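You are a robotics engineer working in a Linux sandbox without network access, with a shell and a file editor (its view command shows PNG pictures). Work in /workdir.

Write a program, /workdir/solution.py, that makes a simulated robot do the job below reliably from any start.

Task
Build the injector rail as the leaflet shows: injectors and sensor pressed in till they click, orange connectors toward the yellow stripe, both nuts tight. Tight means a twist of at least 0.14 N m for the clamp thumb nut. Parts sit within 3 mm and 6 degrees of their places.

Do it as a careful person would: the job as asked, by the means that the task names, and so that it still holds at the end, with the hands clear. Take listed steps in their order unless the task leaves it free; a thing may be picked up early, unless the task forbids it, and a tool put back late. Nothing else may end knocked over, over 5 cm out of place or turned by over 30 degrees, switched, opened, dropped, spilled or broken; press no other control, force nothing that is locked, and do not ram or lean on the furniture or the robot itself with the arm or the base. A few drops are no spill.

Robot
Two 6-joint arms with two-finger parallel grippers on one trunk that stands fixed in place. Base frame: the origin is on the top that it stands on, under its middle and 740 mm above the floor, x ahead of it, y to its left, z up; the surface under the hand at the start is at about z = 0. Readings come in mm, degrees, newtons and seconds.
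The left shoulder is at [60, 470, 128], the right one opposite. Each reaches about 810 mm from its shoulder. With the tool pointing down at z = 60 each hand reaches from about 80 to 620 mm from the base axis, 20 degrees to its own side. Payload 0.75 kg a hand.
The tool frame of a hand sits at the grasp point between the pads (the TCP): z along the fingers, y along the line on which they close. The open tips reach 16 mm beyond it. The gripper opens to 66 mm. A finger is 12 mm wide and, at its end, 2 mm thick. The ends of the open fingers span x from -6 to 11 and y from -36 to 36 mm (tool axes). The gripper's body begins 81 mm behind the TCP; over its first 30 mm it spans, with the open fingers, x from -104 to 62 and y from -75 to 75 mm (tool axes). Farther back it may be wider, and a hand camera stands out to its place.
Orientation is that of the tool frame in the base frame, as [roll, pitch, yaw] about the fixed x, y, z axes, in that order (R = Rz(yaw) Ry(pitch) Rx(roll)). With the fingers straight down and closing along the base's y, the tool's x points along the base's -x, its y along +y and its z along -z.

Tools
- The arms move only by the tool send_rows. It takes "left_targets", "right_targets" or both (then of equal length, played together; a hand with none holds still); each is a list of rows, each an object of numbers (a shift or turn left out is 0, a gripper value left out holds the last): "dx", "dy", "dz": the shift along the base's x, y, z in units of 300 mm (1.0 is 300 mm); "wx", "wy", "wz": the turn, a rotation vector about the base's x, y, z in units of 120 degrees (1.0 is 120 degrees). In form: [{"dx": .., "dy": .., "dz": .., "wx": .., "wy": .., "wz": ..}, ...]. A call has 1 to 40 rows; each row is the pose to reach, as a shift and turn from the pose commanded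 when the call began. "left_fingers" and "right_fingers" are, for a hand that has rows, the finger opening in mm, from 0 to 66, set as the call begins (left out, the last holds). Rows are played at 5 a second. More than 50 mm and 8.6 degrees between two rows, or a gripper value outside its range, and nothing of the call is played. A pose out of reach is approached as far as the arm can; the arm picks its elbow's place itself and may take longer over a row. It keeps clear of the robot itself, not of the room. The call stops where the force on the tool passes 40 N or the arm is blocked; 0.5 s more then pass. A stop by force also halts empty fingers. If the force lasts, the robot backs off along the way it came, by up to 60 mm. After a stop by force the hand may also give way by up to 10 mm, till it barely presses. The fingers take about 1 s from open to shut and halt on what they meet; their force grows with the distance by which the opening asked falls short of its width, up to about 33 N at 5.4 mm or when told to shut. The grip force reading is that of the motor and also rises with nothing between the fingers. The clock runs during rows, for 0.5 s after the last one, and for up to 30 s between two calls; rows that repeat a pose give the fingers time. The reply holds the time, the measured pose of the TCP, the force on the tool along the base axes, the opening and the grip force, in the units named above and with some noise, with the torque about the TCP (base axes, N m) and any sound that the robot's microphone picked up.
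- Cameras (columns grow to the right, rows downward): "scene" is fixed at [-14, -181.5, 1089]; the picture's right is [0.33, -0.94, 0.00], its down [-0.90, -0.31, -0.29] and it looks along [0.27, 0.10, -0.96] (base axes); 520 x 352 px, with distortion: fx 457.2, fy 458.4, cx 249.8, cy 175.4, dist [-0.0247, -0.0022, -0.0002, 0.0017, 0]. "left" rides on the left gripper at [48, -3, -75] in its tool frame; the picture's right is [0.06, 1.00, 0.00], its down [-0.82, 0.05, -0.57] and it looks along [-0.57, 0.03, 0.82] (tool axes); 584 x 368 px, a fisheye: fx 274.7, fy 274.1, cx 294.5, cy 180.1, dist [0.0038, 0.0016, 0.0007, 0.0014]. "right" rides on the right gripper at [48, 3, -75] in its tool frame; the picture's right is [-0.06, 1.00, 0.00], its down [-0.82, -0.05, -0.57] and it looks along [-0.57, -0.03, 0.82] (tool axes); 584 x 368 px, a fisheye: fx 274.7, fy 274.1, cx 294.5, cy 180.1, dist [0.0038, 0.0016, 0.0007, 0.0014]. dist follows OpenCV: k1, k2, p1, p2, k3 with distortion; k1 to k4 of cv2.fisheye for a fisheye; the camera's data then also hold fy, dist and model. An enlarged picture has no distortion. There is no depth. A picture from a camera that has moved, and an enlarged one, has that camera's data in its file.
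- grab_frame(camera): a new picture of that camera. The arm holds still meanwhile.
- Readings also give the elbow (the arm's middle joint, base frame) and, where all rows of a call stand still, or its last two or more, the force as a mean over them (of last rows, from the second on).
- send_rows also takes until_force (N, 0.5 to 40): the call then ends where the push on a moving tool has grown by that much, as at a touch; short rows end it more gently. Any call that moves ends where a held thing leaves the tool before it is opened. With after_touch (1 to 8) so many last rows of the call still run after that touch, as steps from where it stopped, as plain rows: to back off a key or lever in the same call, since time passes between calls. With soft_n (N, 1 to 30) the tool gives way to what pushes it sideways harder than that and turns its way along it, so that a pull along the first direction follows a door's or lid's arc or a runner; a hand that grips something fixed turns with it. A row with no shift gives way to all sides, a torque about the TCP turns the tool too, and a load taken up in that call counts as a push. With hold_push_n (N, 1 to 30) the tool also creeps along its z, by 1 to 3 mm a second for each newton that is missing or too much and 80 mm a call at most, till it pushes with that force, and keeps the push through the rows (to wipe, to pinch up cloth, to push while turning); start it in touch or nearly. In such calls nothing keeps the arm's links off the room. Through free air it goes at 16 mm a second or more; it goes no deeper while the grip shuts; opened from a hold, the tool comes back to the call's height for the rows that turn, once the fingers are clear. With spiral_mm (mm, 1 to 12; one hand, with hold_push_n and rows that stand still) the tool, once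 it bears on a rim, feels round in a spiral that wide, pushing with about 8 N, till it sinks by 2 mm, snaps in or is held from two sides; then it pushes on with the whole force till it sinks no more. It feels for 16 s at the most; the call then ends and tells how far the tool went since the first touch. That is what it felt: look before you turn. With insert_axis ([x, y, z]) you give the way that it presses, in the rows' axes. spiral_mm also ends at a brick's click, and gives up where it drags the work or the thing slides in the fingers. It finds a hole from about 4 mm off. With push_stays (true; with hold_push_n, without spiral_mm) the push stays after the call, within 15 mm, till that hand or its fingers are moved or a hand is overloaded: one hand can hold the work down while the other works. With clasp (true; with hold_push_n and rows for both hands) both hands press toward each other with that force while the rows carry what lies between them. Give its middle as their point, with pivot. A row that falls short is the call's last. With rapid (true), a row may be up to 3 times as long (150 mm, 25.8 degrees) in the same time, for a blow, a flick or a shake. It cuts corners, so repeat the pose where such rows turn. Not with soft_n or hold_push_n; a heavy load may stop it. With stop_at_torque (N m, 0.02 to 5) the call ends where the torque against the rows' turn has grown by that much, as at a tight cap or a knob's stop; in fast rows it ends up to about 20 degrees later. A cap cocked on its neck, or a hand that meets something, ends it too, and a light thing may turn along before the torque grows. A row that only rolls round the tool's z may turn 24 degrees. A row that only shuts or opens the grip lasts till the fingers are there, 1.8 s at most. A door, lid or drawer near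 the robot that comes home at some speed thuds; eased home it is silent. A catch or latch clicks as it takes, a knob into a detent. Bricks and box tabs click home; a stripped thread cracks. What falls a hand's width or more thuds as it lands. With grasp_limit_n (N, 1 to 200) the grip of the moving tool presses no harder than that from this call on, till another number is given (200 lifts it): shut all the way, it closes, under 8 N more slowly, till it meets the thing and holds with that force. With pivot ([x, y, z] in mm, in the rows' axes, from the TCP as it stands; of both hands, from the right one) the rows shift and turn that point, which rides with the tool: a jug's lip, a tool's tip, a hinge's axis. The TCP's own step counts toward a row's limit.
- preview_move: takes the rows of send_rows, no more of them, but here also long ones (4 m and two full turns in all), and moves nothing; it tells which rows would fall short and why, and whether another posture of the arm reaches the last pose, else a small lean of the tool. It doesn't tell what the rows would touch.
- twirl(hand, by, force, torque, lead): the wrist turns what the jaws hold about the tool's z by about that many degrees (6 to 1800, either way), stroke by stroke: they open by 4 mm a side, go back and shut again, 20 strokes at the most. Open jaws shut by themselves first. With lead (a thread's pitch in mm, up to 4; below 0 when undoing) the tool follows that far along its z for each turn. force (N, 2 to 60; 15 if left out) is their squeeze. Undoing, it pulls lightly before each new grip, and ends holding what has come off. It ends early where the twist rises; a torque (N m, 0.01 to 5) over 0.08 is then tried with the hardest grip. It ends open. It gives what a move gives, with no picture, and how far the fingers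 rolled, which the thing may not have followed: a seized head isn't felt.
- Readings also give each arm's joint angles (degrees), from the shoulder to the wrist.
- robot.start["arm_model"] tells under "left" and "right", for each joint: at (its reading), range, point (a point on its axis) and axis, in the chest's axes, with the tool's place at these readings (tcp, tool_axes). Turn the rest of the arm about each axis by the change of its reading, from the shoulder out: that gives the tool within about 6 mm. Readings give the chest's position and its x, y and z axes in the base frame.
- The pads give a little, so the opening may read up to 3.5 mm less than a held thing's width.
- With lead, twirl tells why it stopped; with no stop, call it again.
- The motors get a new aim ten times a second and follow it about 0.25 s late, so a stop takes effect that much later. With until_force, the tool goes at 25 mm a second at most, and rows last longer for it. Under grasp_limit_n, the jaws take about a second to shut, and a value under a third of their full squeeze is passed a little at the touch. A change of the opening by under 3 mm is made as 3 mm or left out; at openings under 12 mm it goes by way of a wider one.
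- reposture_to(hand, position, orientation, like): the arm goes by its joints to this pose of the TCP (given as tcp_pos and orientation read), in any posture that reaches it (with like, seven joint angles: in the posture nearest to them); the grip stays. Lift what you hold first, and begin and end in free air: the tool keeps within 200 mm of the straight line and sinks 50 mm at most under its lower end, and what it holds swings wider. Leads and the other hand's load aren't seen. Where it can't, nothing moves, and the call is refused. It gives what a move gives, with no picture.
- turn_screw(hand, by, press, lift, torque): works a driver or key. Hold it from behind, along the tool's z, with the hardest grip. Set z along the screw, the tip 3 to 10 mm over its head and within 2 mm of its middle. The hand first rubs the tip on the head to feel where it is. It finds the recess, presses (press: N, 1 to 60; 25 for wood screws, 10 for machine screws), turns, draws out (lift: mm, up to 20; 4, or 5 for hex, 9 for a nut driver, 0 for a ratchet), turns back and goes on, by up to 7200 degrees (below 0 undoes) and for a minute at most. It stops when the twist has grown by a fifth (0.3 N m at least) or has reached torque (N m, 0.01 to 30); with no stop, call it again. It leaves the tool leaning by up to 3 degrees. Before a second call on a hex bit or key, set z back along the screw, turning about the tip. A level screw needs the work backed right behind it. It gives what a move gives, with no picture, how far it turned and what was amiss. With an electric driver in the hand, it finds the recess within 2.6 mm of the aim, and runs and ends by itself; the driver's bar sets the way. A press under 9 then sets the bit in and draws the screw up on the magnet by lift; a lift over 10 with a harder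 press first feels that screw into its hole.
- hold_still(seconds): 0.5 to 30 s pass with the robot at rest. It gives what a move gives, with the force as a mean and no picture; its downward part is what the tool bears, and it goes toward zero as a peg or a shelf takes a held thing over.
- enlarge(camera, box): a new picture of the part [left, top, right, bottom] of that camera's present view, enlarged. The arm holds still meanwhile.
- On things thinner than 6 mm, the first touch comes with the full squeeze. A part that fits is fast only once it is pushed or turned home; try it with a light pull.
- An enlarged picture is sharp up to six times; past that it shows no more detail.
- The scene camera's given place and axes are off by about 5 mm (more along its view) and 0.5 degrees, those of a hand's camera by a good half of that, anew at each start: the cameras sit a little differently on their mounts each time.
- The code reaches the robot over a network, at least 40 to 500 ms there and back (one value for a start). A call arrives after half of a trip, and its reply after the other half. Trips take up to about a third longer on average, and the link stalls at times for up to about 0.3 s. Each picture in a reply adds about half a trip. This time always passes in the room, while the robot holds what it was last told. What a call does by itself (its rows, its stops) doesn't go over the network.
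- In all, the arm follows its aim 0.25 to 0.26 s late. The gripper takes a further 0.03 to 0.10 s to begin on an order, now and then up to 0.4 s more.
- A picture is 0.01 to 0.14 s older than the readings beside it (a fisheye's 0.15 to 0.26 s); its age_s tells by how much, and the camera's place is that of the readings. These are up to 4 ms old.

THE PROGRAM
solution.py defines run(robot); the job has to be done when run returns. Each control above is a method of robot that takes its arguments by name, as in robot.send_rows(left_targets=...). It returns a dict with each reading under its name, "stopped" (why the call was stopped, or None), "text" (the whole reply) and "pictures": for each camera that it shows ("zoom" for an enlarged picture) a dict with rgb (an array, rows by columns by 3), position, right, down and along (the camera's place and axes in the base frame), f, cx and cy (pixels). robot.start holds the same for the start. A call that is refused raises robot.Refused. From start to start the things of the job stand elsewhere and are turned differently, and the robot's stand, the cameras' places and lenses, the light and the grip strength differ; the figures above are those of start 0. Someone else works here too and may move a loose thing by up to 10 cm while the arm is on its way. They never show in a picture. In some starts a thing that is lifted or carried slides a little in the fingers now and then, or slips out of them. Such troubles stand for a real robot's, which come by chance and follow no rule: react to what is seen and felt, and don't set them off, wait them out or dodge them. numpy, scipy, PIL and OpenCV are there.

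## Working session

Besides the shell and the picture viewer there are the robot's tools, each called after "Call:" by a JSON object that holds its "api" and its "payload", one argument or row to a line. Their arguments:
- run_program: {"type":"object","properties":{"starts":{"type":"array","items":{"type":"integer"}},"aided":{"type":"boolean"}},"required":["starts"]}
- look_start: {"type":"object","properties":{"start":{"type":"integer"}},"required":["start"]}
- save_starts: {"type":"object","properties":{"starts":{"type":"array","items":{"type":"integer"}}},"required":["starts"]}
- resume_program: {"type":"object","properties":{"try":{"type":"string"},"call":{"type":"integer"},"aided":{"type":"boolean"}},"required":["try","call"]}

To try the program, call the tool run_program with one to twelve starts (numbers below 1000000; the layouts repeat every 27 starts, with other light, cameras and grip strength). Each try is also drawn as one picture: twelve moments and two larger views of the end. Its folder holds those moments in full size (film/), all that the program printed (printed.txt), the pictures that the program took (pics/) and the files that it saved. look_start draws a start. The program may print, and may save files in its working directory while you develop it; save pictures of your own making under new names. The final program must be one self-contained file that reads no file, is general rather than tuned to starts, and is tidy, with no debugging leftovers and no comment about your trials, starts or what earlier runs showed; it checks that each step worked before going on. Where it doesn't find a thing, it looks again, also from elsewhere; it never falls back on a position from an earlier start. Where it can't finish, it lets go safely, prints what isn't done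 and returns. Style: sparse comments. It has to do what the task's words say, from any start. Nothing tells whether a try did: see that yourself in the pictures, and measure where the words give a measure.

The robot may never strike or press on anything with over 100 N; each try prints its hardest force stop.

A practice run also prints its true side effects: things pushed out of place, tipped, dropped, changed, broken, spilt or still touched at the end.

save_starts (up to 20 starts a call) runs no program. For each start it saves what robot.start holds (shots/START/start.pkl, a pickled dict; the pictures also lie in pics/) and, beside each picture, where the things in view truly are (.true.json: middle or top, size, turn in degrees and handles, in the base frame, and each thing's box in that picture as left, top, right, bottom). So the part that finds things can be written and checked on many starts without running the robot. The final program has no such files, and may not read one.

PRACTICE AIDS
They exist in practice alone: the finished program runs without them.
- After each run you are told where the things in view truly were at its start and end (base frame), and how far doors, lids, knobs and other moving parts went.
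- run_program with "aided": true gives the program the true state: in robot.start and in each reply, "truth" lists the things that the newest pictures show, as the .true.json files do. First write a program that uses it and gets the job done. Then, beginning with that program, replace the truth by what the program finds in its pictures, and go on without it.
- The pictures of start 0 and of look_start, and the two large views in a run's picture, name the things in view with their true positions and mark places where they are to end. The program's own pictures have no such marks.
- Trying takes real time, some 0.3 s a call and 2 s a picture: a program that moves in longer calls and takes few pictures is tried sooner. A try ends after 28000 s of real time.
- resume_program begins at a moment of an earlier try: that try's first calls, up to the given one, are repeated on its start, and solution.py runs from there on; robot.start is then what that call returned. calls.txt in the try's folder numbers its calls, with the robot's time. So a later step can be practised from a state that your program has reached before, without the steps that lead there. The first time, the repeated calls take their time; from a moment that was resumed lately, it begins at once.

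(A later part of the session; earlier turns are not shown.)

View /workdir/view/a.png

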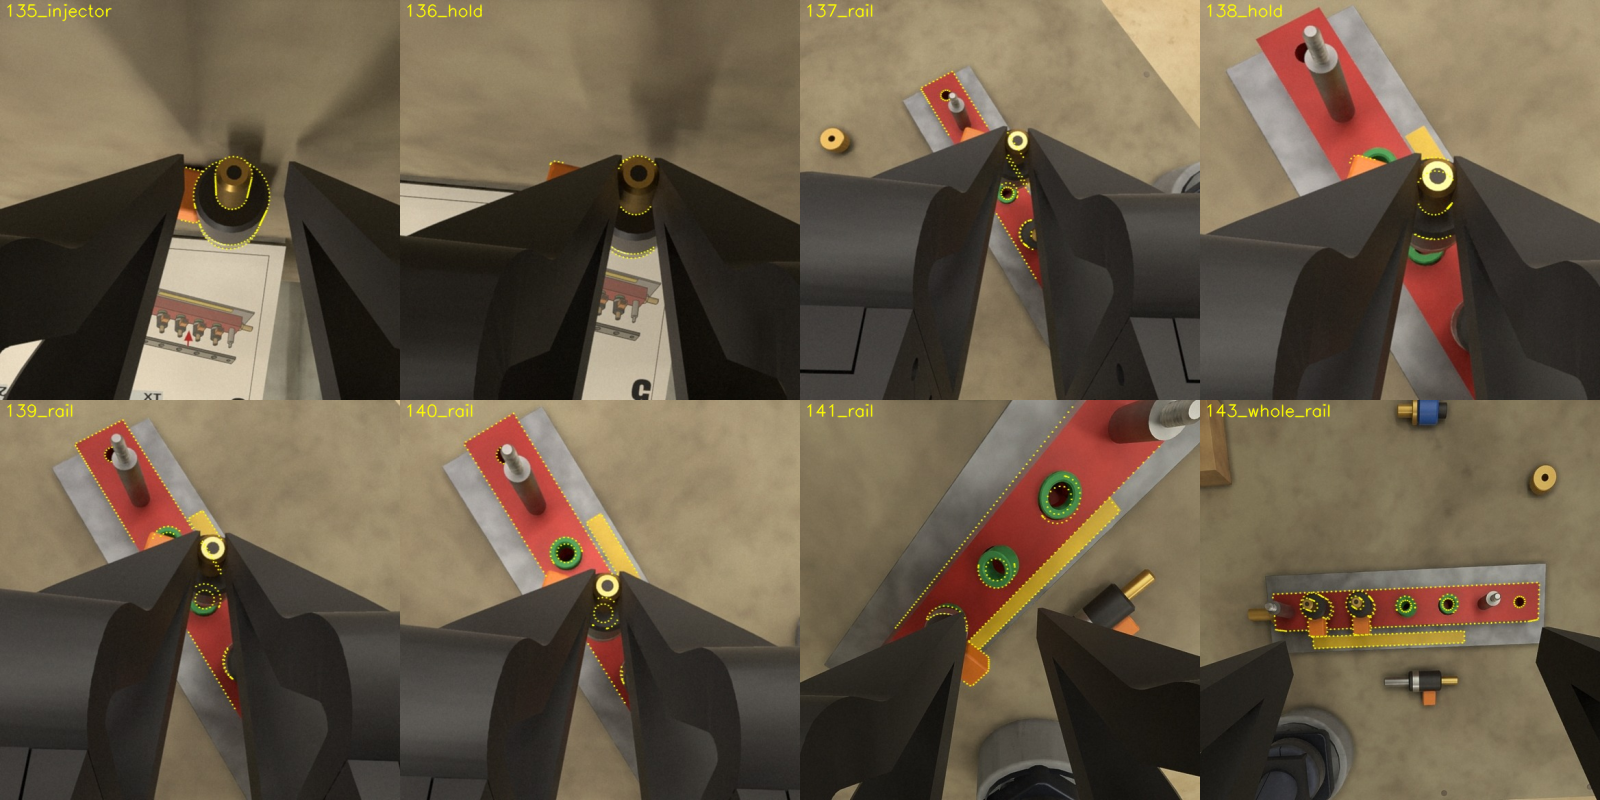

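```bash
cd /workdir; wc -l src/*; cat src/a_geom.py src/c_arm.py
```

```text
  149 src/a_geom.py
  139 src/b_vision.py
  261 src/c_arm.py
   75 src/d_room.py
  139 src/e_detect.py
   54 src/e_zcalib.py
   96 src/f_move.py
  144 src/g_plan.py
  284 src/h_find.py
  565 src/i_job.py
 1906 total
"""Builds the injector rail: seals, injectors, sensor, clamp bar and thumb nuts."""
import itertools
from contextlib import suppress
from functools import cached_property, partial

import cv2
import numpy as np
from numpy.linalg import inv, norm
from scipy.spatial import ConvexHull

# ---------------------------------------------------------------- geometry (mm, degrees)

X, Y, Z = np.eye(3)


def turn(vector):
    return cv2.Rodrigues(np.radians(np.asarray(vector, float)))[0]


def angles(R):
    return np.degrees(cv2.Rodrigues(np.ascontiguousarray(R[:3, :3]))[0].ravel())


def pose(R=None, p=None):
    T = np.eye(4)
    if R is not None:
        T[:3, :3] = R
    if p is not None:
        T[:3, 3] = p
    return T


def shift(x, y, z):
    return pose(None, (x, y, z))


def spin(vector):
    return pose(turn(vector))


def apply(T, points):
    return np.asarray(points) @ T[:3, :3].T + T[:3, 3]


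def unit(v):
    return v / (norm(v) + 1e-12)


def wrap(a):
    return (a + 180) % 360 - 180


def heading(v):
    return np.degrees(np.arctan2(v[1], v[0]))


def between(a, b):
    return np.degrees(np.arccos(np.clip(unit(a) @ unit(b), -1, 1)))


def swing(a, b):
    """The least turn that takes direction a to direction b."""
    return turn(unit(np.cross(a, b)) * between(a, b))


def nudge(T, x, centre=(0, 0, 0)):
    """T shifted by x[:3] and turned by x[3:] about its own point centre."""
    R, c = turn(x[3:]), apply(T, centre)
    return pose(R, c - R @ c + x[:3]) @ T


def difference(A, B, centre=(0, 0, 0)):
    return np.r_[apply(A, centre) - apply(B, centre), angles(A[:3, :3] @ B[:3, :3].T)]


def spread_along(R, sigmas):
    """The covariance of a pose whose shifts and turns along the axes R have these spreads."""
    A = np.kron(np.eye(2), R[:3, :3]) * sigmas
    return A @ A.T


def downward(yaw=0, pitch=0, roll=0):
    return turn(Z * yaw) @ np.diag([-1., 1, -1]) @ turn(Y * pitch) @ turn(X * roll)


def ring(r, z, x=0, y=0, n=40):
    a = np.arange(n) * 2 * np.pi / n
    return np.c_[x + r * np.cos(a), y + r * np.sin(a), np.full(n, z)]


class Solid:
    """A convex piece, or the rim of a hole; with a colour, its outline is looked for in pictures."""

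    def __init__(self, points, colour=None):
        self.points, self.colour = np.array(points, float), colour
        self.planes = None if colour in ('lit', 'lit green') else np.unique(ConvexHull(self.points).equations.round(5), axis=0)


def hole(r, z, colour, x=0):
    return Solid(ring(r, z, x), colour)


def lathe(profile, colour=None, x=0):
    return Solid(np.vstack([ring(r, z, x) for r, z in profile]), colour)


def rod(r, z0, z1, colour=None, x=0):
    return lathe([(r, z0), (r, z1)], colour, x)


def box(xs, ys, zs, colour=None):
    return Solid(list(itertools.product(xs, ys, zs)), colour)


def rounded_box(xs, ys, zs, r, colour):
    corner = [(.4 * r, 0), (.8 * r, .2 * r), (r, .8 * r)]
    P = lathe([(a, zs[0] + b) for a, b in corner] + [(a, zs[1] - b) for a, b in corner[::-1]]).points
    P[:, :2] += np.where(P[:, :2] > 0, (xs[1] - r, ys[1] - r), (xs[0] + r, ys[0] + r))
    return Solid(P, colour)


# ---------------------------------------------------------------- the parts, each in its own frame

PORTS, STUDS, SENSOR_PORT = (-60, -20, 20, 60), (-94, 94), 128
RAIL_TOP, SHOULDER, STUD_TOP = 34, 75, 90
PLACES = {'seal': PORTS, 'injector': PORTS, 'sensor': [SENSOR_PORT], 'bar': [0], 'nut': STUDS}  # in the leaflet's order
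SHAPES = {
    'rail': [box((-108, 146), (-16.85, 16.85), (4, RAIL_TOP), 'red'), box((-80, 80), (-36, -24), (3.9, 4.1), 'yellow'),
             box((-125, 163), (-40, 40), (0, 3.8)), box((-138, -108), (-9, 9), (10, 28)), hole(5, RAIL_TOP, 'lit', SENSOR_PORT)]
            + [hole(9.2, RAIL_TOP, 'lit', x) for x in PORTS]
            + [rod(r, z0, z1, None, x) for x in STUDS for r, z0, z1 in ((6.3, RAIL_TOP, SHOULDER), (3, SHOULDER, STUD_TOP))],
    'seal': [lathe([(8.2, 0), (9, .8), (9, 10.2), (8.2, 11)], 'green'), hole(5.35, 10.1, 'lit green')],
    'injector': [rod(5, 0, 26), lathe([(9.5, 25.8), (11.05, 27.4), (11.05, 30)], 'black'), rod(11, 30, 36.8),
                 lathe([(11.05, 36.8), (11.05, 58.9), (9.5, 60.5)], 'black'), lathe([(4.5, 60.5), (4.5, 77.3), (3.8, 78)], 'brass'),
                 rounded_box((-7.3, 7.3), (9, 25.45), (41.4, 54.1), 1.9, 'orange')],
    'sensor': [lathe([(3.9, 0), (4.9, 1), (4.9, 14.2)], 'brass'), lathe([(9.8, 14.2), (10.35, 14.8), (10.35, 18.4), (9.8, 19)], 'brass'),
               lathe([(8.4, 19), (10.35, 21), (10.35, 35.9), (8.1, 38.2)], 'blue'), lathe([(5.9, 38.2), (5.9, 45.5), (5.4, 46)], 'black')],
    'bar': [box((-106, 106), (-11, 11), (0, 8), 'steel')] + [hole(5.4, 8, 'lit', x) for x in PORTS] + [hole(3.5, 8, 'lit', x) for x in STUDS],
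    'nut': [lathe([(10.5, 4.7), (11, 5.2), (11, 15.5), (10.5, 16)], 'brass'), rod(8, 0, 4.7, 'brass'), hole(3.3, 16, 'lit'), hole(3.3, 0, 'lit')],
}


def fingers(opening, tips_only=False):
    blade = [(16, (-1.65, 8.3), (0, 1.85)), (-20, (-16.4, 16.9), (4.6, 13.8))] + [(-48, (-28, 27), (6, 29))] * (not tips_only)
    slide = [(-52, (-28, 10), (8, 70)), (-80, (-28, 27), (8, 70))]
    return [Solid([(x, s * (opening / 2 + y), z) for z, xs, ys in levels for x in xs for y in ys], 'black')
            for levels in [blade] + [slide] * (not tips_only) for s in (-1, 1)]


# ---------------------------------------------------------------- the arms

UPPER_ARM, FOREARM, HAND, CRANK = 305.94, 300., 199.8, 11.31
LOWEST, HIGHEST = np.array([-165, -95, 22, -165, 12, -170]), np.array([165, 66, 172, 165, 123, 170])
# A soft joint's command less its angle, as it turns down and up: by friction alone, and per 100 mm of lever under gravity.
LAG = np.array([[-.16, -.35, -.63, -.14, -.24, -.18], [.14, .38, .05, .14, .16, .1]])
SAG = np.array([[0, -.52, 0, -.46, -.18, 0], [0, -.15, 0, -.46, -.26, 0]])
STIFFNESS = np.array([2.9, 4.2, 7.2, 1.5, 4.5, .7])  # N m per degree
SHOULDER_JOINT, ROLL_JOINT = np.eye(6)[[1, 5]]
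PAD = 3.3  # the middle of the fingertips along the tool's x
BITE = (PAD, 0, 12)  # where a held part swivels between the pads


class Trouble(Exception):
    """A step did not work out."""


class Stopped(Trouble):
    """The robot broke a move off."""


class Missing(Trouble):
    """A thing is not to be seen where it was."""


def skeleton(q):
    """Elbow, wrist and tool pose, from the shoulder."""
    R = turn(Z * q[0])
    elbow = (R @ turn(Y * (q[1] + CRANK)))[:, 2] * UPPER_ARM
    R = R @ turn(Y * (q[1] + q[2]))
    wrist = elbow + R[:, 2] * FOREARM
    R = R @ turn(Z * q[3]) @ turn(Y * q[4]) @ turn(Z * q[5])
    return elbow, wrist, pose(R, wrist + R[:, 2] * HAND)


def joints(T):
    """The joint angles for one tool pose, or for a stack of them."""
    x, y, z = np.moveaxis(T[..., :3, 3] - T[..., :3, 2] * HAND, -1, 0)
    waist = np.arctan2(y, x)
    bend = np.arccos(np.clip((x * x + y * y + z * z - UPPER_ARM ** 2 - FOREARM ** 2) / (2 * UPPER_ARM * FOREARM), -1, 1))
    lean = np.arctan2(np.hypot(x, y), z) - np.arctan2(FOREARM * np.sin(bend), UPPER_ARM + FOREARM * np.cos(bend))
    a, b, c = np.moveaxis(T[..., :3, :3], (-2, -1), (0, 1))
    a, b = np.cos(waist) * a + np.sin(waist) * b, np.cos(waist) * b - np.sin(waist) * a
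    a, c = np.cos(lean + bend) * a - np.sin(lean + bend) * c, np.sin(lean + bend) * a + np.cos(lean + bend) * c
    q = np.stack([waist, lean, bend, np.arctan2(b[2], a[2]), np.arccos(np.clip(c[2], -1, 1)), np.arctan2(c[1], -c[0])], -1)
    return np.degrees(q) + (0, -CRANK, CRANK, 0, 0, 0)


def levers(q):
    elbow, wrist, T = skeleton(q)
    forearm, side = unit(wrist - elbow), turn(Z * q[0])[:, 1]
    hand = np.cross(Z, T[:3, 2])
    return np.array([0, np.cross(Z, .2 * elbow + .8 * wrist + 50 * T[:3, 2]) @ side / 100, 0, hand @ forearm, hand @ unit(np.cross(forearm, T[:3, 2])), 0])


class Arm:
    """Poses are true ones: the readings, put right by error (joint offsets, base shift, camera mount) and by the height felt at a spot."""

    def __init__(self, robot, side):
        self.robot, self.side, self.sign = robot, side, 1 if side == 'left' else -1
        self.base, self.wall = shift(60, 470 * self.sign, 128), np.inf
        self.error, self.felt = np.zeros(15), 0.
        self.lens = Picture(robot.start['pictures'][side])
        self.note(robot.start)
        self.bracket = inv(self.tool) @ self.lens.given
        self.lag, self.heard = LAG.copy(), ''
        self.held, self.hold, self.taken_at, self.parked = None, None, None, False
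        self.recall()

    def note(self, reply):
        r, p, y = reply[self.side + '_orientation']
        self.q = joints(inv(self.base) @ pose(turn(Z * y) @ turn(Y * p) @ turn(X * r), reply[self.side + '_tcp_pos']))
        self.carrier = None
        self.opening, self.squeeze, self.force, self.torque = (
            np.array(reply[self.side + key]) for key in ('_opening', '_finger_force', '_force', '_ft_torque'))
        self.reply = reply #dev

    def recall(self):
        """Works out the commanded posture from the motors' effort, after the robot has changed it."""
        self.aim, self.doubt = self.pushing(self.q, -self.force, -self.torque), 1.

    def tool_at(self, q, error=None):
        e = self.error if error is None else error
        return shift(*e[6:9] + Z * self.felt) @ self.base @ skeleton(q + e[:6])[2]

    def mount(self, error=None):
        e = self.error if error is None else error
        return self.bracket @ pose(turn(e[12:]), e[9:12])

    @property
    def tool(self):
        return self.tool_at(self.q)

    def solve(self, T):
        return wrap(joints(shift(*-self.error[6:9] - Z * self.felt - self.base[:3, 3]) @ T) - self.error[:6])

    def elbow_room(self, q):
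        """The gap between the elbow and the wall on the left."""
        return self.wall - 25 - self.base[1, 3] - UPPER_ARM * np.sin(np.radians(q[..., 1] + CRANK)) * np.sin(np.radians(q[..., 0]))

    def reaches(self, T, spare=0):
        q = self.solve(T)
        return bool((q > LOWEST + spare).all() and (q < HIGHEST - spare).all() and self.elbow_room(q) > 22 + 5 * spare)

    def within_reach(self, T):
        """T, leaning outward about the fingertips as far as the arm is too short for it."""
        for _ in range(80):
            if self.solve(T)[2] > LOWEST[2]:
                break
            T = nudge(T, np.r_[0, 0, 0, .4 * unit(np.cross(T[:3, 2], T[:3, 3] - self.base[:3, 3]))], BITE)
        return T

    def play(self, path, opening=None, **options):
        """Commands joint postures as rows; false if they ended at the torque asked for."""
        for first in range(0, len(path), 40):
            start, rows = skeleton(self.aim)[2], []
            for q in path[first:first + 40]:
                d = difference(skeleton(q)[2], start) / np.repeat((300, 120), 3)
                rows.append(dict(zip(('dx', 'dy', 'dz', 'wx', 'wy', 'wz'), d.tolist())))
            if opening is not None:
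                options[self.side + '_fingers'] = float(opening)
            reply = self.robot.send_rows(**{self.side + '_targets': rows}, **options)
            self.note(reply)
            self.aim, why = q, reply['stopped']
            self.heard += reply['text'].partition('heard:')[2].partition('\n')[0]
            if why:
                log('  STOP', why, self.force, self.reply[self.side + '_ft_torque']) #dev
                self.note(self.robot.send_rows(**{self.side + '_targets': [{}] * 2}))
                self.recall()
                if 'stop_at_torque' not in options:
                    raise Stopped('the %s arm was stopped: %s' % (self.side, why))
                return False
            if 'out of reach' in reply['text']:
                log('  SHORT', difference(self.tool, self.tool_at(q)), self.q) #dev
                self.recall()
                if norm(difference(self.tool, self.tool_at(q))[:3]) > 15:
                    raise Stopped('the %s arm fell short' % self.side)
        return True

    def steps(self, a, b, pace=40.):
        """Postures from a to b, evenly by the joints, none more than pace mm from the last."""
        n = 1
        while True:
            path = [a + (b - a) * k / n for k in range(n + 1)]
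            poses = [skeleton(q)[2] for q in path]
            moves = np.array([difference(B, A) for A, B in zip(poses, poses[1:])])
            over = max(norm(moves[:, :3], axis=1).max() / pace, norm(moves[:, 3:], axis=1).max() / 7.5)
            if over <= 1:
                return path[1:]
            n = int(n * over) + 1

    def lead(self, q, way):
        """The command that brings the joints to q, each turning its way (-1, 1) or resting within its friction (0)."""
        low, high = self.lag + SAG * levers(q)
        return q + (low + high) / 2 + way * (high - low) / 2

    def jacobian(self, q, point=(0, 0, 0)):
        return np.array([difference(self.tool_at(q + .01 * e), self.tool_at(q), point) * 100 for e in np.eye(6)]).T

    def pushing(self, q, force, torque=(0, 0, 0), point=(0, 0, 0)):
        """The command with which the tool's point, blocked at q, presses with this force."""
        return self.lead(q, 0) + np.r_[np.degrees(force) / 1000, torque] @ self.jacobian(q, point) / STIFFNESS

    def drive(self, goals, pace=40., learn=.12, relax=True):
        """Goes through these postures and comes to rest in the last; from its miss it learns the joints' lag."""
        path, last, aim, way = [], self.q, self.aim, np.zeros(6)
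        for q in goals:
            if q is not last:
                way = np.sign(q - last) * (np.abs(q - last) > .02)
            ahead = self.lead(q, way)
            path += self.steps(aim, ahead, pace)
            last, aim = q, ahead
        self.play(path + [aim, aim] + [self.lead(last, 0)] * relax)
        miss = (last - self.q).clip(-.7, .7) * np.abs(way)
        self.lag = (self.lag + learn * miss * np.array([way < 0, way > 0])).clip(LAG - .9, LAG + .9)
        if learn:
            self.aim, self.doubt = self.aim - .5 * self.doubt * miss, .6 * self.doubt

    def line(self, T, pace=12., **options):
        start = self.tool
        d = difference(T, start)
        n = int(max(norm(d[:3]) / pace, norm(d[3:]) / 6)) + 1
        self.drive([self.solve(self.within_reach(nudge(start, d * k / n))) for k in range(1, n + 1)], **options)

    def settle(self, T, point=(0, 0, 0), across=.6, along=1.2, tilt=1., tries=12):
        """Brings the tool's point to its place in T, with as few joints as will do; along is the slack on the shoulder's arc."""
        if tries and norm(difference(T, self.tool, point)[:3]) > 4:
            self.line(T, 6)
        arc = self.jacobian(self.q, point)[:, 1]
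        weight = (np.eye(6) - np.outer(arc / arc[2] * (1, 1, 0, 1, 1, 1), np.eye(6)[2])) / np.c_[[across, across, along, tilt, tilt, tilt]]
        for left in range(tries, -1, -1):
            d = weight @ difference(T, self.tool, point)
            good = max(norm(d[:2]), abs(d[2]), norm(d[3:])) < 1
            if good or not left:
                return good
            J = weight @ self.jacobian(self.q, point)
            choices = []
            for moving in itertools.product((0, 1), repeat=6):
                change = np.linalg.lstsq(J * moving, d, rcond=None)[0] * moving
                choices.append((norm(d - J @ change) ** 2 + .006 * ((J * moving) ** 2).sum(), change))
            change = min(choices[1:], key=lambda c: c[0])[1]
            self.drive([self.q + change], learn=.4)

    def dipped(self, q, depth, point=(0, 0, 0)):
        """The posture that is lower by the shoulder alone: the other joints stay stuck, so the tool keeps its line."""
        return q - SHOULDER_JOINT * depth / self.jacobian(q, point)[2, 1]

    def dip(self, depth, point=(0, 0, 0), **options):
        self.drive([self.dipped(self.q, depth, point)], pace=2.5, learn=0, **options)

    def touch(self, points):
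        """Dips till the lowest of these points of the tool bears on something, and gives its height there, or None."""
        def height():
            return apply(self.tool, points)[:, 2].min()

        start, aim, rate = height(), self.lead(self.q, SHOULDER_JOINT), -self.jacobian(self.q, BITE)[2, 1]
        for angle in np.arange(.7, 16 / rate + 1, .35):
            self.play([aim + SHOULDER_JOINT * angle] * 2)
            log('      touch %.2f %.2f %.2f' % (angle, height(), angle - (start - height()) / rate), self.force) #dev
            if angle - (start - height()) / rate > .65:
                self.push(0)
                return height()

    def push(self, force, point=(0, 0, 0)):
        aim = self.pushing(self.q, -Z * force, point=point)
        self.play(self.steps(self.aim, aim, 4) + [aim] * 2)

    def roll(self, angle, pace=22., **options):
        """Turns the last joint alone, to that angle."""
        aim = self.aim + ROLL_JOINT * (angle - self.q[5])
        return self.play(list(np.linspace(self.aim, aim, int(abs(angle - self.q[5]) / pace) + 2)[1:]) + [aim] * 2, **options)

    def grip(self, opening, force=200, rows=2):
        self.play([self.aim] * rows, opening, grasp_limit_n=force)

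    @property
    def gripping(self):
        return self.opening > 4 and self.squeeze > 1

    def look(self, point=None, size=150):
        """A picture from the hand: the whole view, or size mm round a point."""
        if point is None:
            picture = Picture(self.robot.grab_frame(camera=self.side)['pictures'][self.side])
        else:
            c = apply(inv(self.tool @ self.mount()), point)
            height, width = self.lens.rgb.shape[:2]
            half = np.clip(self.lens.f * np.arctan2(size / 2, norm(c)), 45, height / 2 - 1)
            u = self.lens.project(c)[0].clip(half, (width - half - 1, height - half - 1))
            picture = Picture(self.robot.enlarge(camera=self.side, box=np.r_[u - half, u + half].tolist())['pictures']['zoom'])
        if self.carrier is None:
            self.carrier = inv(picture.given) @ self.base @ skeleton(self.q)[2]
        self.q = picture.q = joints(inv(self.base) @ picture.given @ self.carrier)
        picture.pose = self.tool @ self.mount()
        return picture

    def view(self, point, distance, R, above=0):
        """The tool pose with axes R whose camera sees a point from that far, so many degrees above the picture's middle."""
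        camera = pose(R) @ self.mount() @ spin(X * above)
        return pose(R, point - camera[:3, 2] * distance - camera[:3, 3])
```

```bash
cd /workdir; cat src/i_job.py | head -420
```

```text
# ---------------------------------------------------------------- handling the parts

# Heights on the rail: fast in place, standing there loosely, and at the port's mouth.
SEAT = {'seal': 29.5, 'injector': 12.3, 'sensor': 21.5, 'bar': SHOULDER, 'nut': SHOULDER + 8}
LOOSE = dict(SEAT, injector=14.3, sensor=23.5, nut=STUD_TOP - 2)
MOUTH = {'injector': 40.5, 'sensor': RAIL_TOP}
PECKS = ((0, 0), (1.2, 0), (-1.2, 0), (0, 1.2), (0, -1.2))


def cocked(seat):
    """A seal's seat, and the ways in which it may hang askew there."""
    return [seat] + [nudge(seat, np.r_[0, 0, 2, a], (0, 0, 5.5)) for tilt in (22, 45) for a in ring(tilt, 0, n=6)]


def sits(seat):
    return between(seat[:3, 2], Z) < 12 and min(norm(apply(seat, (0, 0, 5.5)) - (x, 0, SEAT['seal'] + 5.5)) for x in PORTS) < 3


class Handler(Finder):
    def __init__(self, robot):
        super().__init__(robot)
        self.last_seen = {}
        self.shaken = 0  # mishaps since the last step that worked

    def lose(self, thing, place=None):
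        self.things.remove(thing)
        self.last_seen[thing.kind] = thing.middle if place is None else place

    def confirm(self, arm, thing, G, reach):
        """Measures a thing that lies before the fingers; false if it is gone, or if the grasp G no longer suits it."""
        planned = thing.T
        if thing.seat is not None:
            thing.seat, rail = self.examine(arm, thing, [thing.seat], (1.2, 1.2, .8, 8, 8, .1), first=True)
            thing.T = rail @ thing.seat
        elif (fit := self.identify(arm, thing, [planned], reach)).score > .48:
            thing.T = fit.T
        else:
            log('  GONE') #dev
            self.lose(thing)
            return False
        change, T = difference(thing.T, planned, thing.centre), thing.T @ G
        for other in self.of(*KINDS):
            if other is not thing and other.seat is None and other.distance(thing.middle[None], 70) < 70:
                other.T = shift(*change[:2], 0) @ other.T
        if not (norm(change[:3]) < 12 and norm(change[3:]) < 10 and arm.reaches(T, -1) and self.crowding(T, GRIPS[thing.kind][2], thing) < np.inf): log('  replan', change) #dev
        return norm(change[:3]) < 12 and norm(change[3:]) < 10 and arm.reaches(T, -1) and self.crowding(T, GRIPS[thing.kind][2], thing) < np.inf

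    def feel_table(self, arm, thing, G):
        """Corrects the arm's height by touching the table with the open fingers, where they are to go near it."""
        points, flat = hand_points(arm.opening), shift(0, 0, -thing.bottom(thing.T)) @ thing.T
        hand = apply(flat @ G, points)
        gap = hand[:, 2].min()
        if 1 < gap < 9 and thing.bottom(thing.T) < 7 and clearance(np.vstack([hand - gap * Z, apply(flat, thing.cloud)]), self.others(thing), 3) > 1:
            level = arm.touch(points)
            log('  LEVEL', arm.side, thing.kind, level, 'seen %.1f' % thing.bottom(thing.T), thing.middle) #dev
            if level is not None:
                arm.felt, thing.T = arm.felt - level, flat
            arm.line(thing.T @ G, 5)

    def pick(self, arm, thing, G):
        """Takes a thing by the grasp G; false if it did not lie as planned."""
        width, shut, force = GRIPS[thing.kind][2:]
        arm.grip(width)
        self.go(arm, shift(0, 0, 25) @ thing.T @ G)
        if not self.confirm(arm, thing, G, 12):
            return False
        arm.line(shift(0, 0, 15) @ thing.T @ G)
        arm.line(thing.T @ G, 5)
        self.feel_table(arm, thing, G)
        if not self.confirm(arm, thing, G, 7):
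            return False
        T = thing.T @ G
        arm.settle(T, across=1, along=.8)
        self.state(arm, 'at', T) #dev
        if norm(difference(T, arm.tool)[:3]) > 4:
            raise Trouble('the hand does not get to the ' + thing.kind)
        arm.grip(shut, force, 6)
        self.state(arm, 'gripped', T) #dev
        arm.held, arm.hold, arm.taken_at, thing.seat = thing, inv(arm.tool) @ thing.T, T, None
        bite, axis = apply(G, BITE), arm.hold[:3, 2]
        arm.hold = nudge(arm.hold, np.r_[0, -apply(arm.hold, bite)[1], 0, angles(swing(axis, axis * (1, 0, 1)))], bite)
        arm.line(shift(0, 0, 25) @ T)
        self.check_hold(arm)
        return True

    def let_go(self, arm, away=25 * Z):
        thing = arm.held
        thing.T = arm.tool @ arm.hold
        arm.push(0)
        arm.held = None
        arm.grip(GRIPS[thing.kind][2] - 3, rows=3)
        arm.line(shift(*away) @ arm.tool)

    def lay_down(self, arm, T):
        """Sets the held thing down with the tool near T, as low as both can go."""
        points = np.vstack([apply(arm.hold, arm.held.cloud), hand_points(arm.opening)])
        T = shift(0, 0, 2 - min(0, apply(T, points)[:, 2].min())) @ T
        self.go(arm, shift(0, 0, 20) @ T)
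        arm.settle(T, across=5, along=2, tilt=2)
        arm.touch(points)
        self.state(arm, 'laid', T) #dev
        self.let_go(arm)

    def choose(self, kind, targets):
        """Which thing to take next, one astray on the rail first, and how: (thing, plan, whether that is only a first leg)."""
        if kind in self.last_seen or not self.of(kind):
            self.search(kind, self.last_seen.pop(kind, None))
        plans = [(self.carry(thing, thing.T, targets, fine=True), thing) for thing in self.of(kind)]
        for plan, thing in sorted(plans, key=lambda p: (self.rail.distance(p[1].cloud) > 6, p[0][0] if p[0] else np.inf)):
            relay = self.relay(thing, targets, plan[0] - 3 if plan else np.inf)
            if relay or plan:
                return thing, relay or plan, bool(relay)
        for thing in self.of(kind):
            self.lose(thing)
        raise Trouble('there is no way to carry the ' + kind)

    def fetch(self, kind, height, step=15):
        """Takes a thing so that it can go to a vacant place, by way of the table if need be; gives the arm, the thing and its pose there."""
        for _ in range(10):
            strays = [thing for thing in self.of(*PLACES) if thing.kind != kind or len(self.of(kind)) > 1]
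            x = max(self.vacant(kind), key=lambda x: clearance(apply(self.rail.T, [(x, 0, height)]), strays, 20))
            thing, (cost, arm, G, target), relay = self.choose(kind, self.rail.T @ np.array(turned(shift(x, 0, height), step)))
            log('plan', thing.kind, 'relay' if relay else 'direct', arm.side, '%.1f' % cost, thing.middle, arm.solve(thing.T @ G), (thing.T @ G)[:3, 2], '->', target[:3, 3], arm.solve(target @ G), (target @ G)[:3, 2]) #dev
            seat = inv(self.rail.T) @ target
            self.tried.append(thing.T @ G)
            if self.pick(arm, thing, G):
                self.tried.append(target @ G)
                if not relay:
                    return arm, thing, seat
                self.lay_down(arm, target @ inv(arm.hold))
                thing.T = target
        raise Trouble('could not get hold of the ' + kind)

    def bring(self, arm, place):
        """Carries the held thing to a place on the rail, making sure of the rail from above, and measures it in the fingers."""
        if norm(difference(self.rail.T @ place @ inv(arm.hold), arm.tool)) > 45:
            above = arm.solve(arm.within_reach(self.rail.T @ place @ inv(arm.hold)))
            self.go(arm, arm.tool_at(self.raised(arm, above, arm.tool_at(above)[2, 3] + max(10, 105 - place[2, 3]))[-1]))
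            self.sight_rail(arm, place[:3, 3] * (1, 1, 0) + RAIL_TOP * Z, learn=True, size=300)
        T = self.rail.T @ place @ inv(arm.hold)
        arm.line(T) if norm(difference(T, arm.tool)) < 45 else self.go(arm, T)
        self.check_hold(arm)

    def poise(self, arm, rail, entry, lift):
        """The tool pose from which a dip by lift takes the held thing to its entry pose on the rail."""
        T = rail @ entry @ inv(arm.hold)
        if not arm.reaches(T, -1):
            raise Trouble('out of reach')
        return arm.tool_at(arm.dipped(arm.solve(T), -lift, arm.hold[:3, 3]))

    def align(self, arm, entry, lift, across):
        """Poises the held thing before its entry pose, as the camera sees it and the rail."""
        self.bring(arm, shift(0, 0, 14) @ entry)
        tip = arm.hold[:3, 3]
        for looks in range(6):
            rail = self.sight_rail(arm, entry[:3, 3], learn=looks == 0).T
            T = self.poise(arm, rail, entry, lift)
            self.state(arm, 'align', T, tip) #dev
            if arm.settle(T, tip, 1.3 * across, 1.3, 1.3, tries=0):
                break
            arm.settle(T, tip, across, 1, 1)
        return rail

    def lower(self, arm, rail, goal):
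        """Dips the held thing to a height on the rail, or till it bears on something; gives what is left to go."""
        def left():
            return (inv(rail) @ arm.tool @ arm.hold)[2, 3] - goal

        arm.dip(left(), arm.hold[:3, 3])
        for more in (0, 1, 2):
            self.state(arm, 'lower %.1f' % left()) #dev
            if left() < 1 or (more and arm.force[2] > 3):
                break
            arm.dip(left() + 1 + more, arm.hold[:3, 3], relax=False)
        return left()

    def measure(self, arm, thing, guesses, rail, spread, reach=3., least=.45):
        """The pose of a thing that stands on the rail."""
        picture = arm.look(apply(guesses[0], thing.centre), 2 * thing.radius + 30)
        screens = [(fingers(arm.opening), arm.tool), (self.rail.shape, rail)]
        fit = max((Fit(thing.shape, T, picture, screens, reach, spread, slack=.35) for T in guesses), key=lambda f: f.score)
        self.show(arm, 'set ' + thing.kind, thing.shape, picture, fit, guesses[0]) #dev
        if fit.score < least:
            raise Missing('the %s is not where it was put' % thing.kind)
        return fit.T

    def examine(self, arm, thing, guesses, spread, reach=3., first=False):
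        """Measures a thing from guesses in the rail's frame; gives its pose there, and the rail's. One missed at first sight is lost."""
        rail = self.sight_rail(arm, guesses[0][:3, 3], learn=first).T
        try:
            return inv(rail) @ self.measure(arm, thing, rail @ np.array(guesses), rail, spread, reach), rail
        except Missing:
            if first:
                self.lose(thing)
            raise

    def put(self, thing, seat):
        thing.seat, thing.T = seat, self.rail.T @ seat

    def standing(self, kind):
        """The thing of a kind that has been stood on the rail but is not fast yet, if there is one."""
        return next((thing for thing in self.of(kind) if thing.seat is not None), None)

    def review(self, arm):
        """Looks whether a lost part has ended up in one of its places."""
        for kind, x in [(kind, x) for kind in self.last_seen for x in self.vacant(kind)]:
            if kind in self.last_seen:
                thing, rail = Thing(kind, np.eye(4)), self.rail.T
                seat = shift(x, 0, LOOSE[kind])
                seats = np.array({'seal': cocked, 'injector': partial(turned, step=30)}.get(kind, lambda seat: [seat])(seat))
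                with suppress(Missing):
                    found = inv(rail) @ self.measure(arm, thing, rail @ seats, rail, (1, 1, 1, 2, 2, 9 if kind == 'injector' else .1), 2, .65)
                    self.put(thing, seat @ spin(Z * heading(found[:3, 0]) * (kind == 'injector')))
                    self.things.append(thing)
                    del self.last_seen[kind]
                    log('ADOPTED', kind, x) #dev

    def check_seals(self, arm):
        """Looks at the seals that no injector covers yet; one that is in doubt has to be seen to again."""
        for x in self.vacant('injector'):
            if clearance(apply(self.rail.T, [(x, 0, 40)]), self.of('injector')) > 10:
                thing = Thing('seal', np.eye(4))
                self.put(thing, self.fitted.pop(('seal', x)))
                self.things.append(thing)
                self.reshape()
                with suppress(Missing):
                    self.measure(arm, thing, [thing.T], self.rail.T, (1, 1, .5, 1, 1, .1), 2, .72)
                    self.mount(thing, thing.seat)

    def mount(self, thing, seat):
        self.things.remove(thing)
        self.fitted[thing.kind, round(seat[0, 3])] = seat
        self.reshape()

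    def reshape(self):
        """Makes the fitted parts a part of the rail's shape, less the holes that they cover."""
        shape = SHAPES['rail']
        for (kind, x), seat in self.fitted.items():
            shape = [s for s in shape if s.planes is not None or abs(s.points[:, 0].mean() - x) > 1]
            shape += [Solid(apply(seat, s.points), s.colour) for s in SHAPES[kind]]
        self.rail.shape = shape

    def sweep(self, arm, q, opening, thing):
        """The angles between which the last joint can turn, from posture q, without the hand meeting anything."""
        def free(angle):
            points = apply(arm.tool_at(q + ROLL_JOINT * (angle - q[5])), hand_points(opening))
            return clearance(points[points[:, 2] > 110], self.others(thing), 10) > 8

        low, high = q[5], q[5]
        while low > LOWEST[5] + 5 and free(max(low - 10, LOWEST[5] + 5)):
            low = max(low - 10, LOWEST[5] + 5)
        while high < HIGHEST[5] - 5 and free(min(high + 10, HIGHEST[5] - 5)):
            high = min(high + 10, HIGHEST[5] - 5)
        return low, high

    def overhand(self, thing, poses, height, opening):
        """Takes a hand over a thing, coaxial, so that it can turn it through these poses; gives the arm and the grasp."""
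        best = np.inf, None, None
        for arm, azimuth in itertools.product(self.arms, range(0, 360, 10)):
            G = pose(downward(azimuth), Z * (height + 16))
            tools = np.array(poses) @ G
            cost = self.strain(arm, tools, True).max() + arm.parked + 2.5 * (thing.kind == 'injector') * (1 - G[1, 0])
            if cost < best[0]:
                cost += max(self.crowding(T, opening, thing) for T in tools)
            if cost < best[0] and len(poses) > 1:
                low, high = self.sweep(arm, arm.solve(tools[0]), opening, thing)
                cost += 0 if low <= arm.solve(tools[1])[5] <= high else 20
            if cost < best[0]:
                best = cost, arm, G
        _, arm, G = best
        if not arm:
            raise Trouble('cannot reach over the ' + thing.kind)
        arm.grip(opening)
        self.go(arm, shift(0, 0, 28) @ poses[0] @ G)
        return arm, G

    def recover(self):
        """Frees the hands after a mishap; what they still hold goes back to where it was taken."""
        for arm in self.arms:
            thing, place = arm.held, arm.tool[:3, 3]
            if thing:
                with suppress(Trouble):
                    arm.grip(*GRIPS[thing.kind][3:], 6)
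                    if arm.gripping:
                        self.lay_down(arm, arm.taken_at)
                        place = thing.middle
                self.lose(thing, place)
                arm.held = None
            if not arm.parked:
                arm.grip(min(66, max(arm.opening + 8, 24)), rows=3)
                arm.drive(self.raised(arm, arm.q, 130))


# ---------------------------------------------------------------- the job


class Job(Handler):
    def put_seal(self):
        thing = next((thing for thing in self.of('seal') if thing.seat is not None and sits(thing.seat)), None)
        if thing:
            arm, _ = self.overhand(thing, [thing.T], 13, 26)
        else:
            arm, thing, seat = self.fetch('seal', RAIL_TOP)
            rail = self.align(arm, shift(0, 0, -1) @ seat, 3.5, .45)
            self.lower(arm, rail, SEAT['seal'])
            self.state(arm, 'down', rail @ seat @ inv(arm.hold), arm.hold[:3, 3]) #dev
            self.let_go(arm)
            self.put(thing, shift(0, 0, SEAT['seal'] - RAIL_TOP) @ seat)
        seat = shift(min(PORTS, key=lambda x: abs(x - thing.seat[0, 3])), 0, SEAT['seal'])
        found, _ = self.examine(arm, thing, cocked(seat), (1.5, 1.5, 1.2, 10, 10, .1), 2.5, first=True)
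        self.put(thing, found)
        log('SEAL', difference(found, seat, thing.centre), tr(arm, 'seal', thing.middle)) #dev
        if not sits(found):
            raise Trouble('the seal does not sit in its port')
        self.mount(thing, seat)

    def stand(self, kind):
        """Puts an injector or the sensor loosely into its port."""
        mouth = MOUTH[kind]
        arm, thing, seat = self.fetch(kind, mouth)
        for across, along in PECKS:
            side = (seat @ inv(arm.hold))[:3, 1]
            rail = self.align(arm, shift(*(across * np.cross(side, Z) + along * side - Z)) @ seat, 4, .5)
            left = self.lower(arm, rail, mouth - 6)
            self.state(arm, 'dipped', rail @ seat @ inv(arm.hold), arm.hold[:3, 3]) #dev
            if left < 2:
                break
            arm.line(shift(0, 0, 8) @ arm.tool)
        else:
            raise Trouble('the %s does not enter its port' % kind)
        arm.line(rail @ shift(0, 0, SEAT[kind] + 5 - mouth) @ seat @ inv(arm.hold), 3, learn=0)
        self.state(arm, 'down', rail @ seat @ inv(arm.hold), arm.hold[:3, 3]) #dev
        self.let_go(arm, -25 * arm.tool[:3, 2])
        self.put(thing, shift(0, 0, LOOSE[kind] - mouth) @ seat)
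        log('STOOD', tr(arm, thing.kind, thing.middle)) #dev
        return thing

    def press_in(self, kind):
        """Stands an injector or the sensor in its port, turns the connector to the stripe, and presses till it clicks."""
        thing, keyed = self.standing(kind) or self.stand(kind), kind == 'injector'
        height, width = (65, 22) if keyed else (40, 24)
        spread = (1.2, 1.2, 2, 2, 2, 8 if keyed else .1)
        x = thing.seat[0, 3]
        seat = shift(x, 0, SEAT[kind]) @ spin(Z * 180)
        arm, G = self.overhand(thing, [thing.T] + [self.rail.T @ seat] * keyed, height, width)
        guesses = [shift(0, 0, up) @ thing.seat @ spin(Z * a) for up in (0, 8) for a in (0, -30, 30)[:1 + 2 * keyed]]
        stood, rail = self.examine(arm, thing, guesses, spread, 4, first=not thing.clicked)
        log('   stands', stood[:3, 3], stood[:3, 2], heading(stood[:3, 0])) #dev
        top = apply(stood, Z * height)
        T = rail @ shift(*top - Z * height) @ spin(Z * heading(stood[:3, 0])) @ G
        arm.heard = ''
        arm.line(T, 5)
        arm.settle(T, across=.5)
        arm.grip(0, 200, 5)
        self.state(arm, 'gripped', T) #dev
        if not arm.gripping:
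            raise Trouble('missed the ' + kind)
        upright_there = rail @ shift(x, 0, stood[2, 3]) @ spin(Z * heading(stood[:3, 0])) @ G
        if norm(top[:2] - (x, 0)) > 1.5 or stood[2, 3] > seat[2, 3] + 5:
            arm.settle(upright_there, across=.6, tries=4)
            arm.push(5)
            self.state(arm, 'righted', upright_there) #dev
        if keyed:
            arm.roll(arm.q[5] + arm.solve(rail @ seat @ G)[5] - arm.solve(T)[5], 12)
            self.put(thing, shift(0, 0, 2) @ seat)
            for _ in range(4):
                stood, _ = self.examine(arm, thing, [thing.seat @ spin(Z * a) for a in (0, -20, 20)], spread)
                askew = wrap(heading(stood[:3, 0]) - 180)
                log('   askew %.1f' % askew, tr(arm, thing.kind, thing.middle)) #dev
                if abs(askew) < 1.5:
                    break
                arm.roll(arm.q[5] + askew)
        T = arm.tool
        with suppress(Stopped):
            for force in (8, 14, 20, 25, 29, 33, 37, 41, 45, 49):
                if not thing.clicked and 'snap' not in arm.heard:
                    arm.push(force)
                    self.state(arm, 'push %d' % force, T) #dev
        thing.clicked |= 'snap' in arm.heard
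        arm.push(0)
        arm.grip(width, rows=3)
        arm.line(shift(0, 0, 28) @ T)
        stood, _ = self.examine(arm, thing, [seat, shift(0, 0, 8) @ seat], spread, 4)
        log('PRESSED', arm.heard, stood[:3, 3], stood[:3, 2], heading(stood[:3, 0]), tr(arm, thing.kind, thing.middle), tr(arm, 'rail', thing.middle)) #dev
        if not thing.clicked:
            raise Trouble('the %s did not click' % kind)
        if keyed and abs(wrap(heading(stood[:3, 0]) - 180)) > 4:
            raise Trouble('the connector does not face the stripe')
        self.mount(thing, seat)

    def set_bar(self):
        arm, thing, seat = self.fetch('bar', STUD_TOP, 180)
        for across, along in PECKS:
            # The bar hides the rail below it, so the rail is sighted from either side.
            self.bring(arm, shift(0, 32, 14) @ seat)
            fit = self.sight_rail(arm, seat[:3, 3], size=400)
            arm.line(self.rail.T @ shift(0, -32, 14) @ seat @ inv(arm.hold))
            rail = self.sight_rail(arm, seat[:3, 3], guess=fit.T, spread=fit.spread, size=400).T
            T = self.poise(arm, rail, shift(along, across, 0) @ seat, 3)
            arm.line(shift(0, 0, 6) @ T)
            self.check_hold(arm)
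            T = self.poise(arm, rail, shift(along, across, 0) @ seat, 3)
            arm.settle(T, arm.hold[:3, 3], .4, 1, .3)
            self.state(arm, 'poised', T, arm.hold[:3, 3]) #dev
            if self.lower(arm, rail, STUD_TOP - 6) < 2:
                break
            arm.line(shift(0, 0, 14) @ arm.tool)
        else:
            raise Trouble('the bar does not go over the studs')
        arm.line(shift(0, 0, SHOULDER + 2 - (inv(rail) @ arm.tool @ arm.hold)[2, 3]) @ arm.tool, 3, learn=0)
        self.state(arm, 'down', rail @ seat @ inv(arm.hold), arm.hold[:3, 3]) #dev
        self.let_go(arm, 40 * Z)
        self.put(thing, shift(0, 0, SHOULDER - STUD_TOP) @ seat)
        return arm, thing, rail

    def put_bar(self):
        thing = self.standing('bar')
        if thing:
            arm, _ = self.overhand(thing, [thing.T], 25, 33)
            rail = self.sight_rail(arm, thing.seat[:3, 3], size=400).T
```

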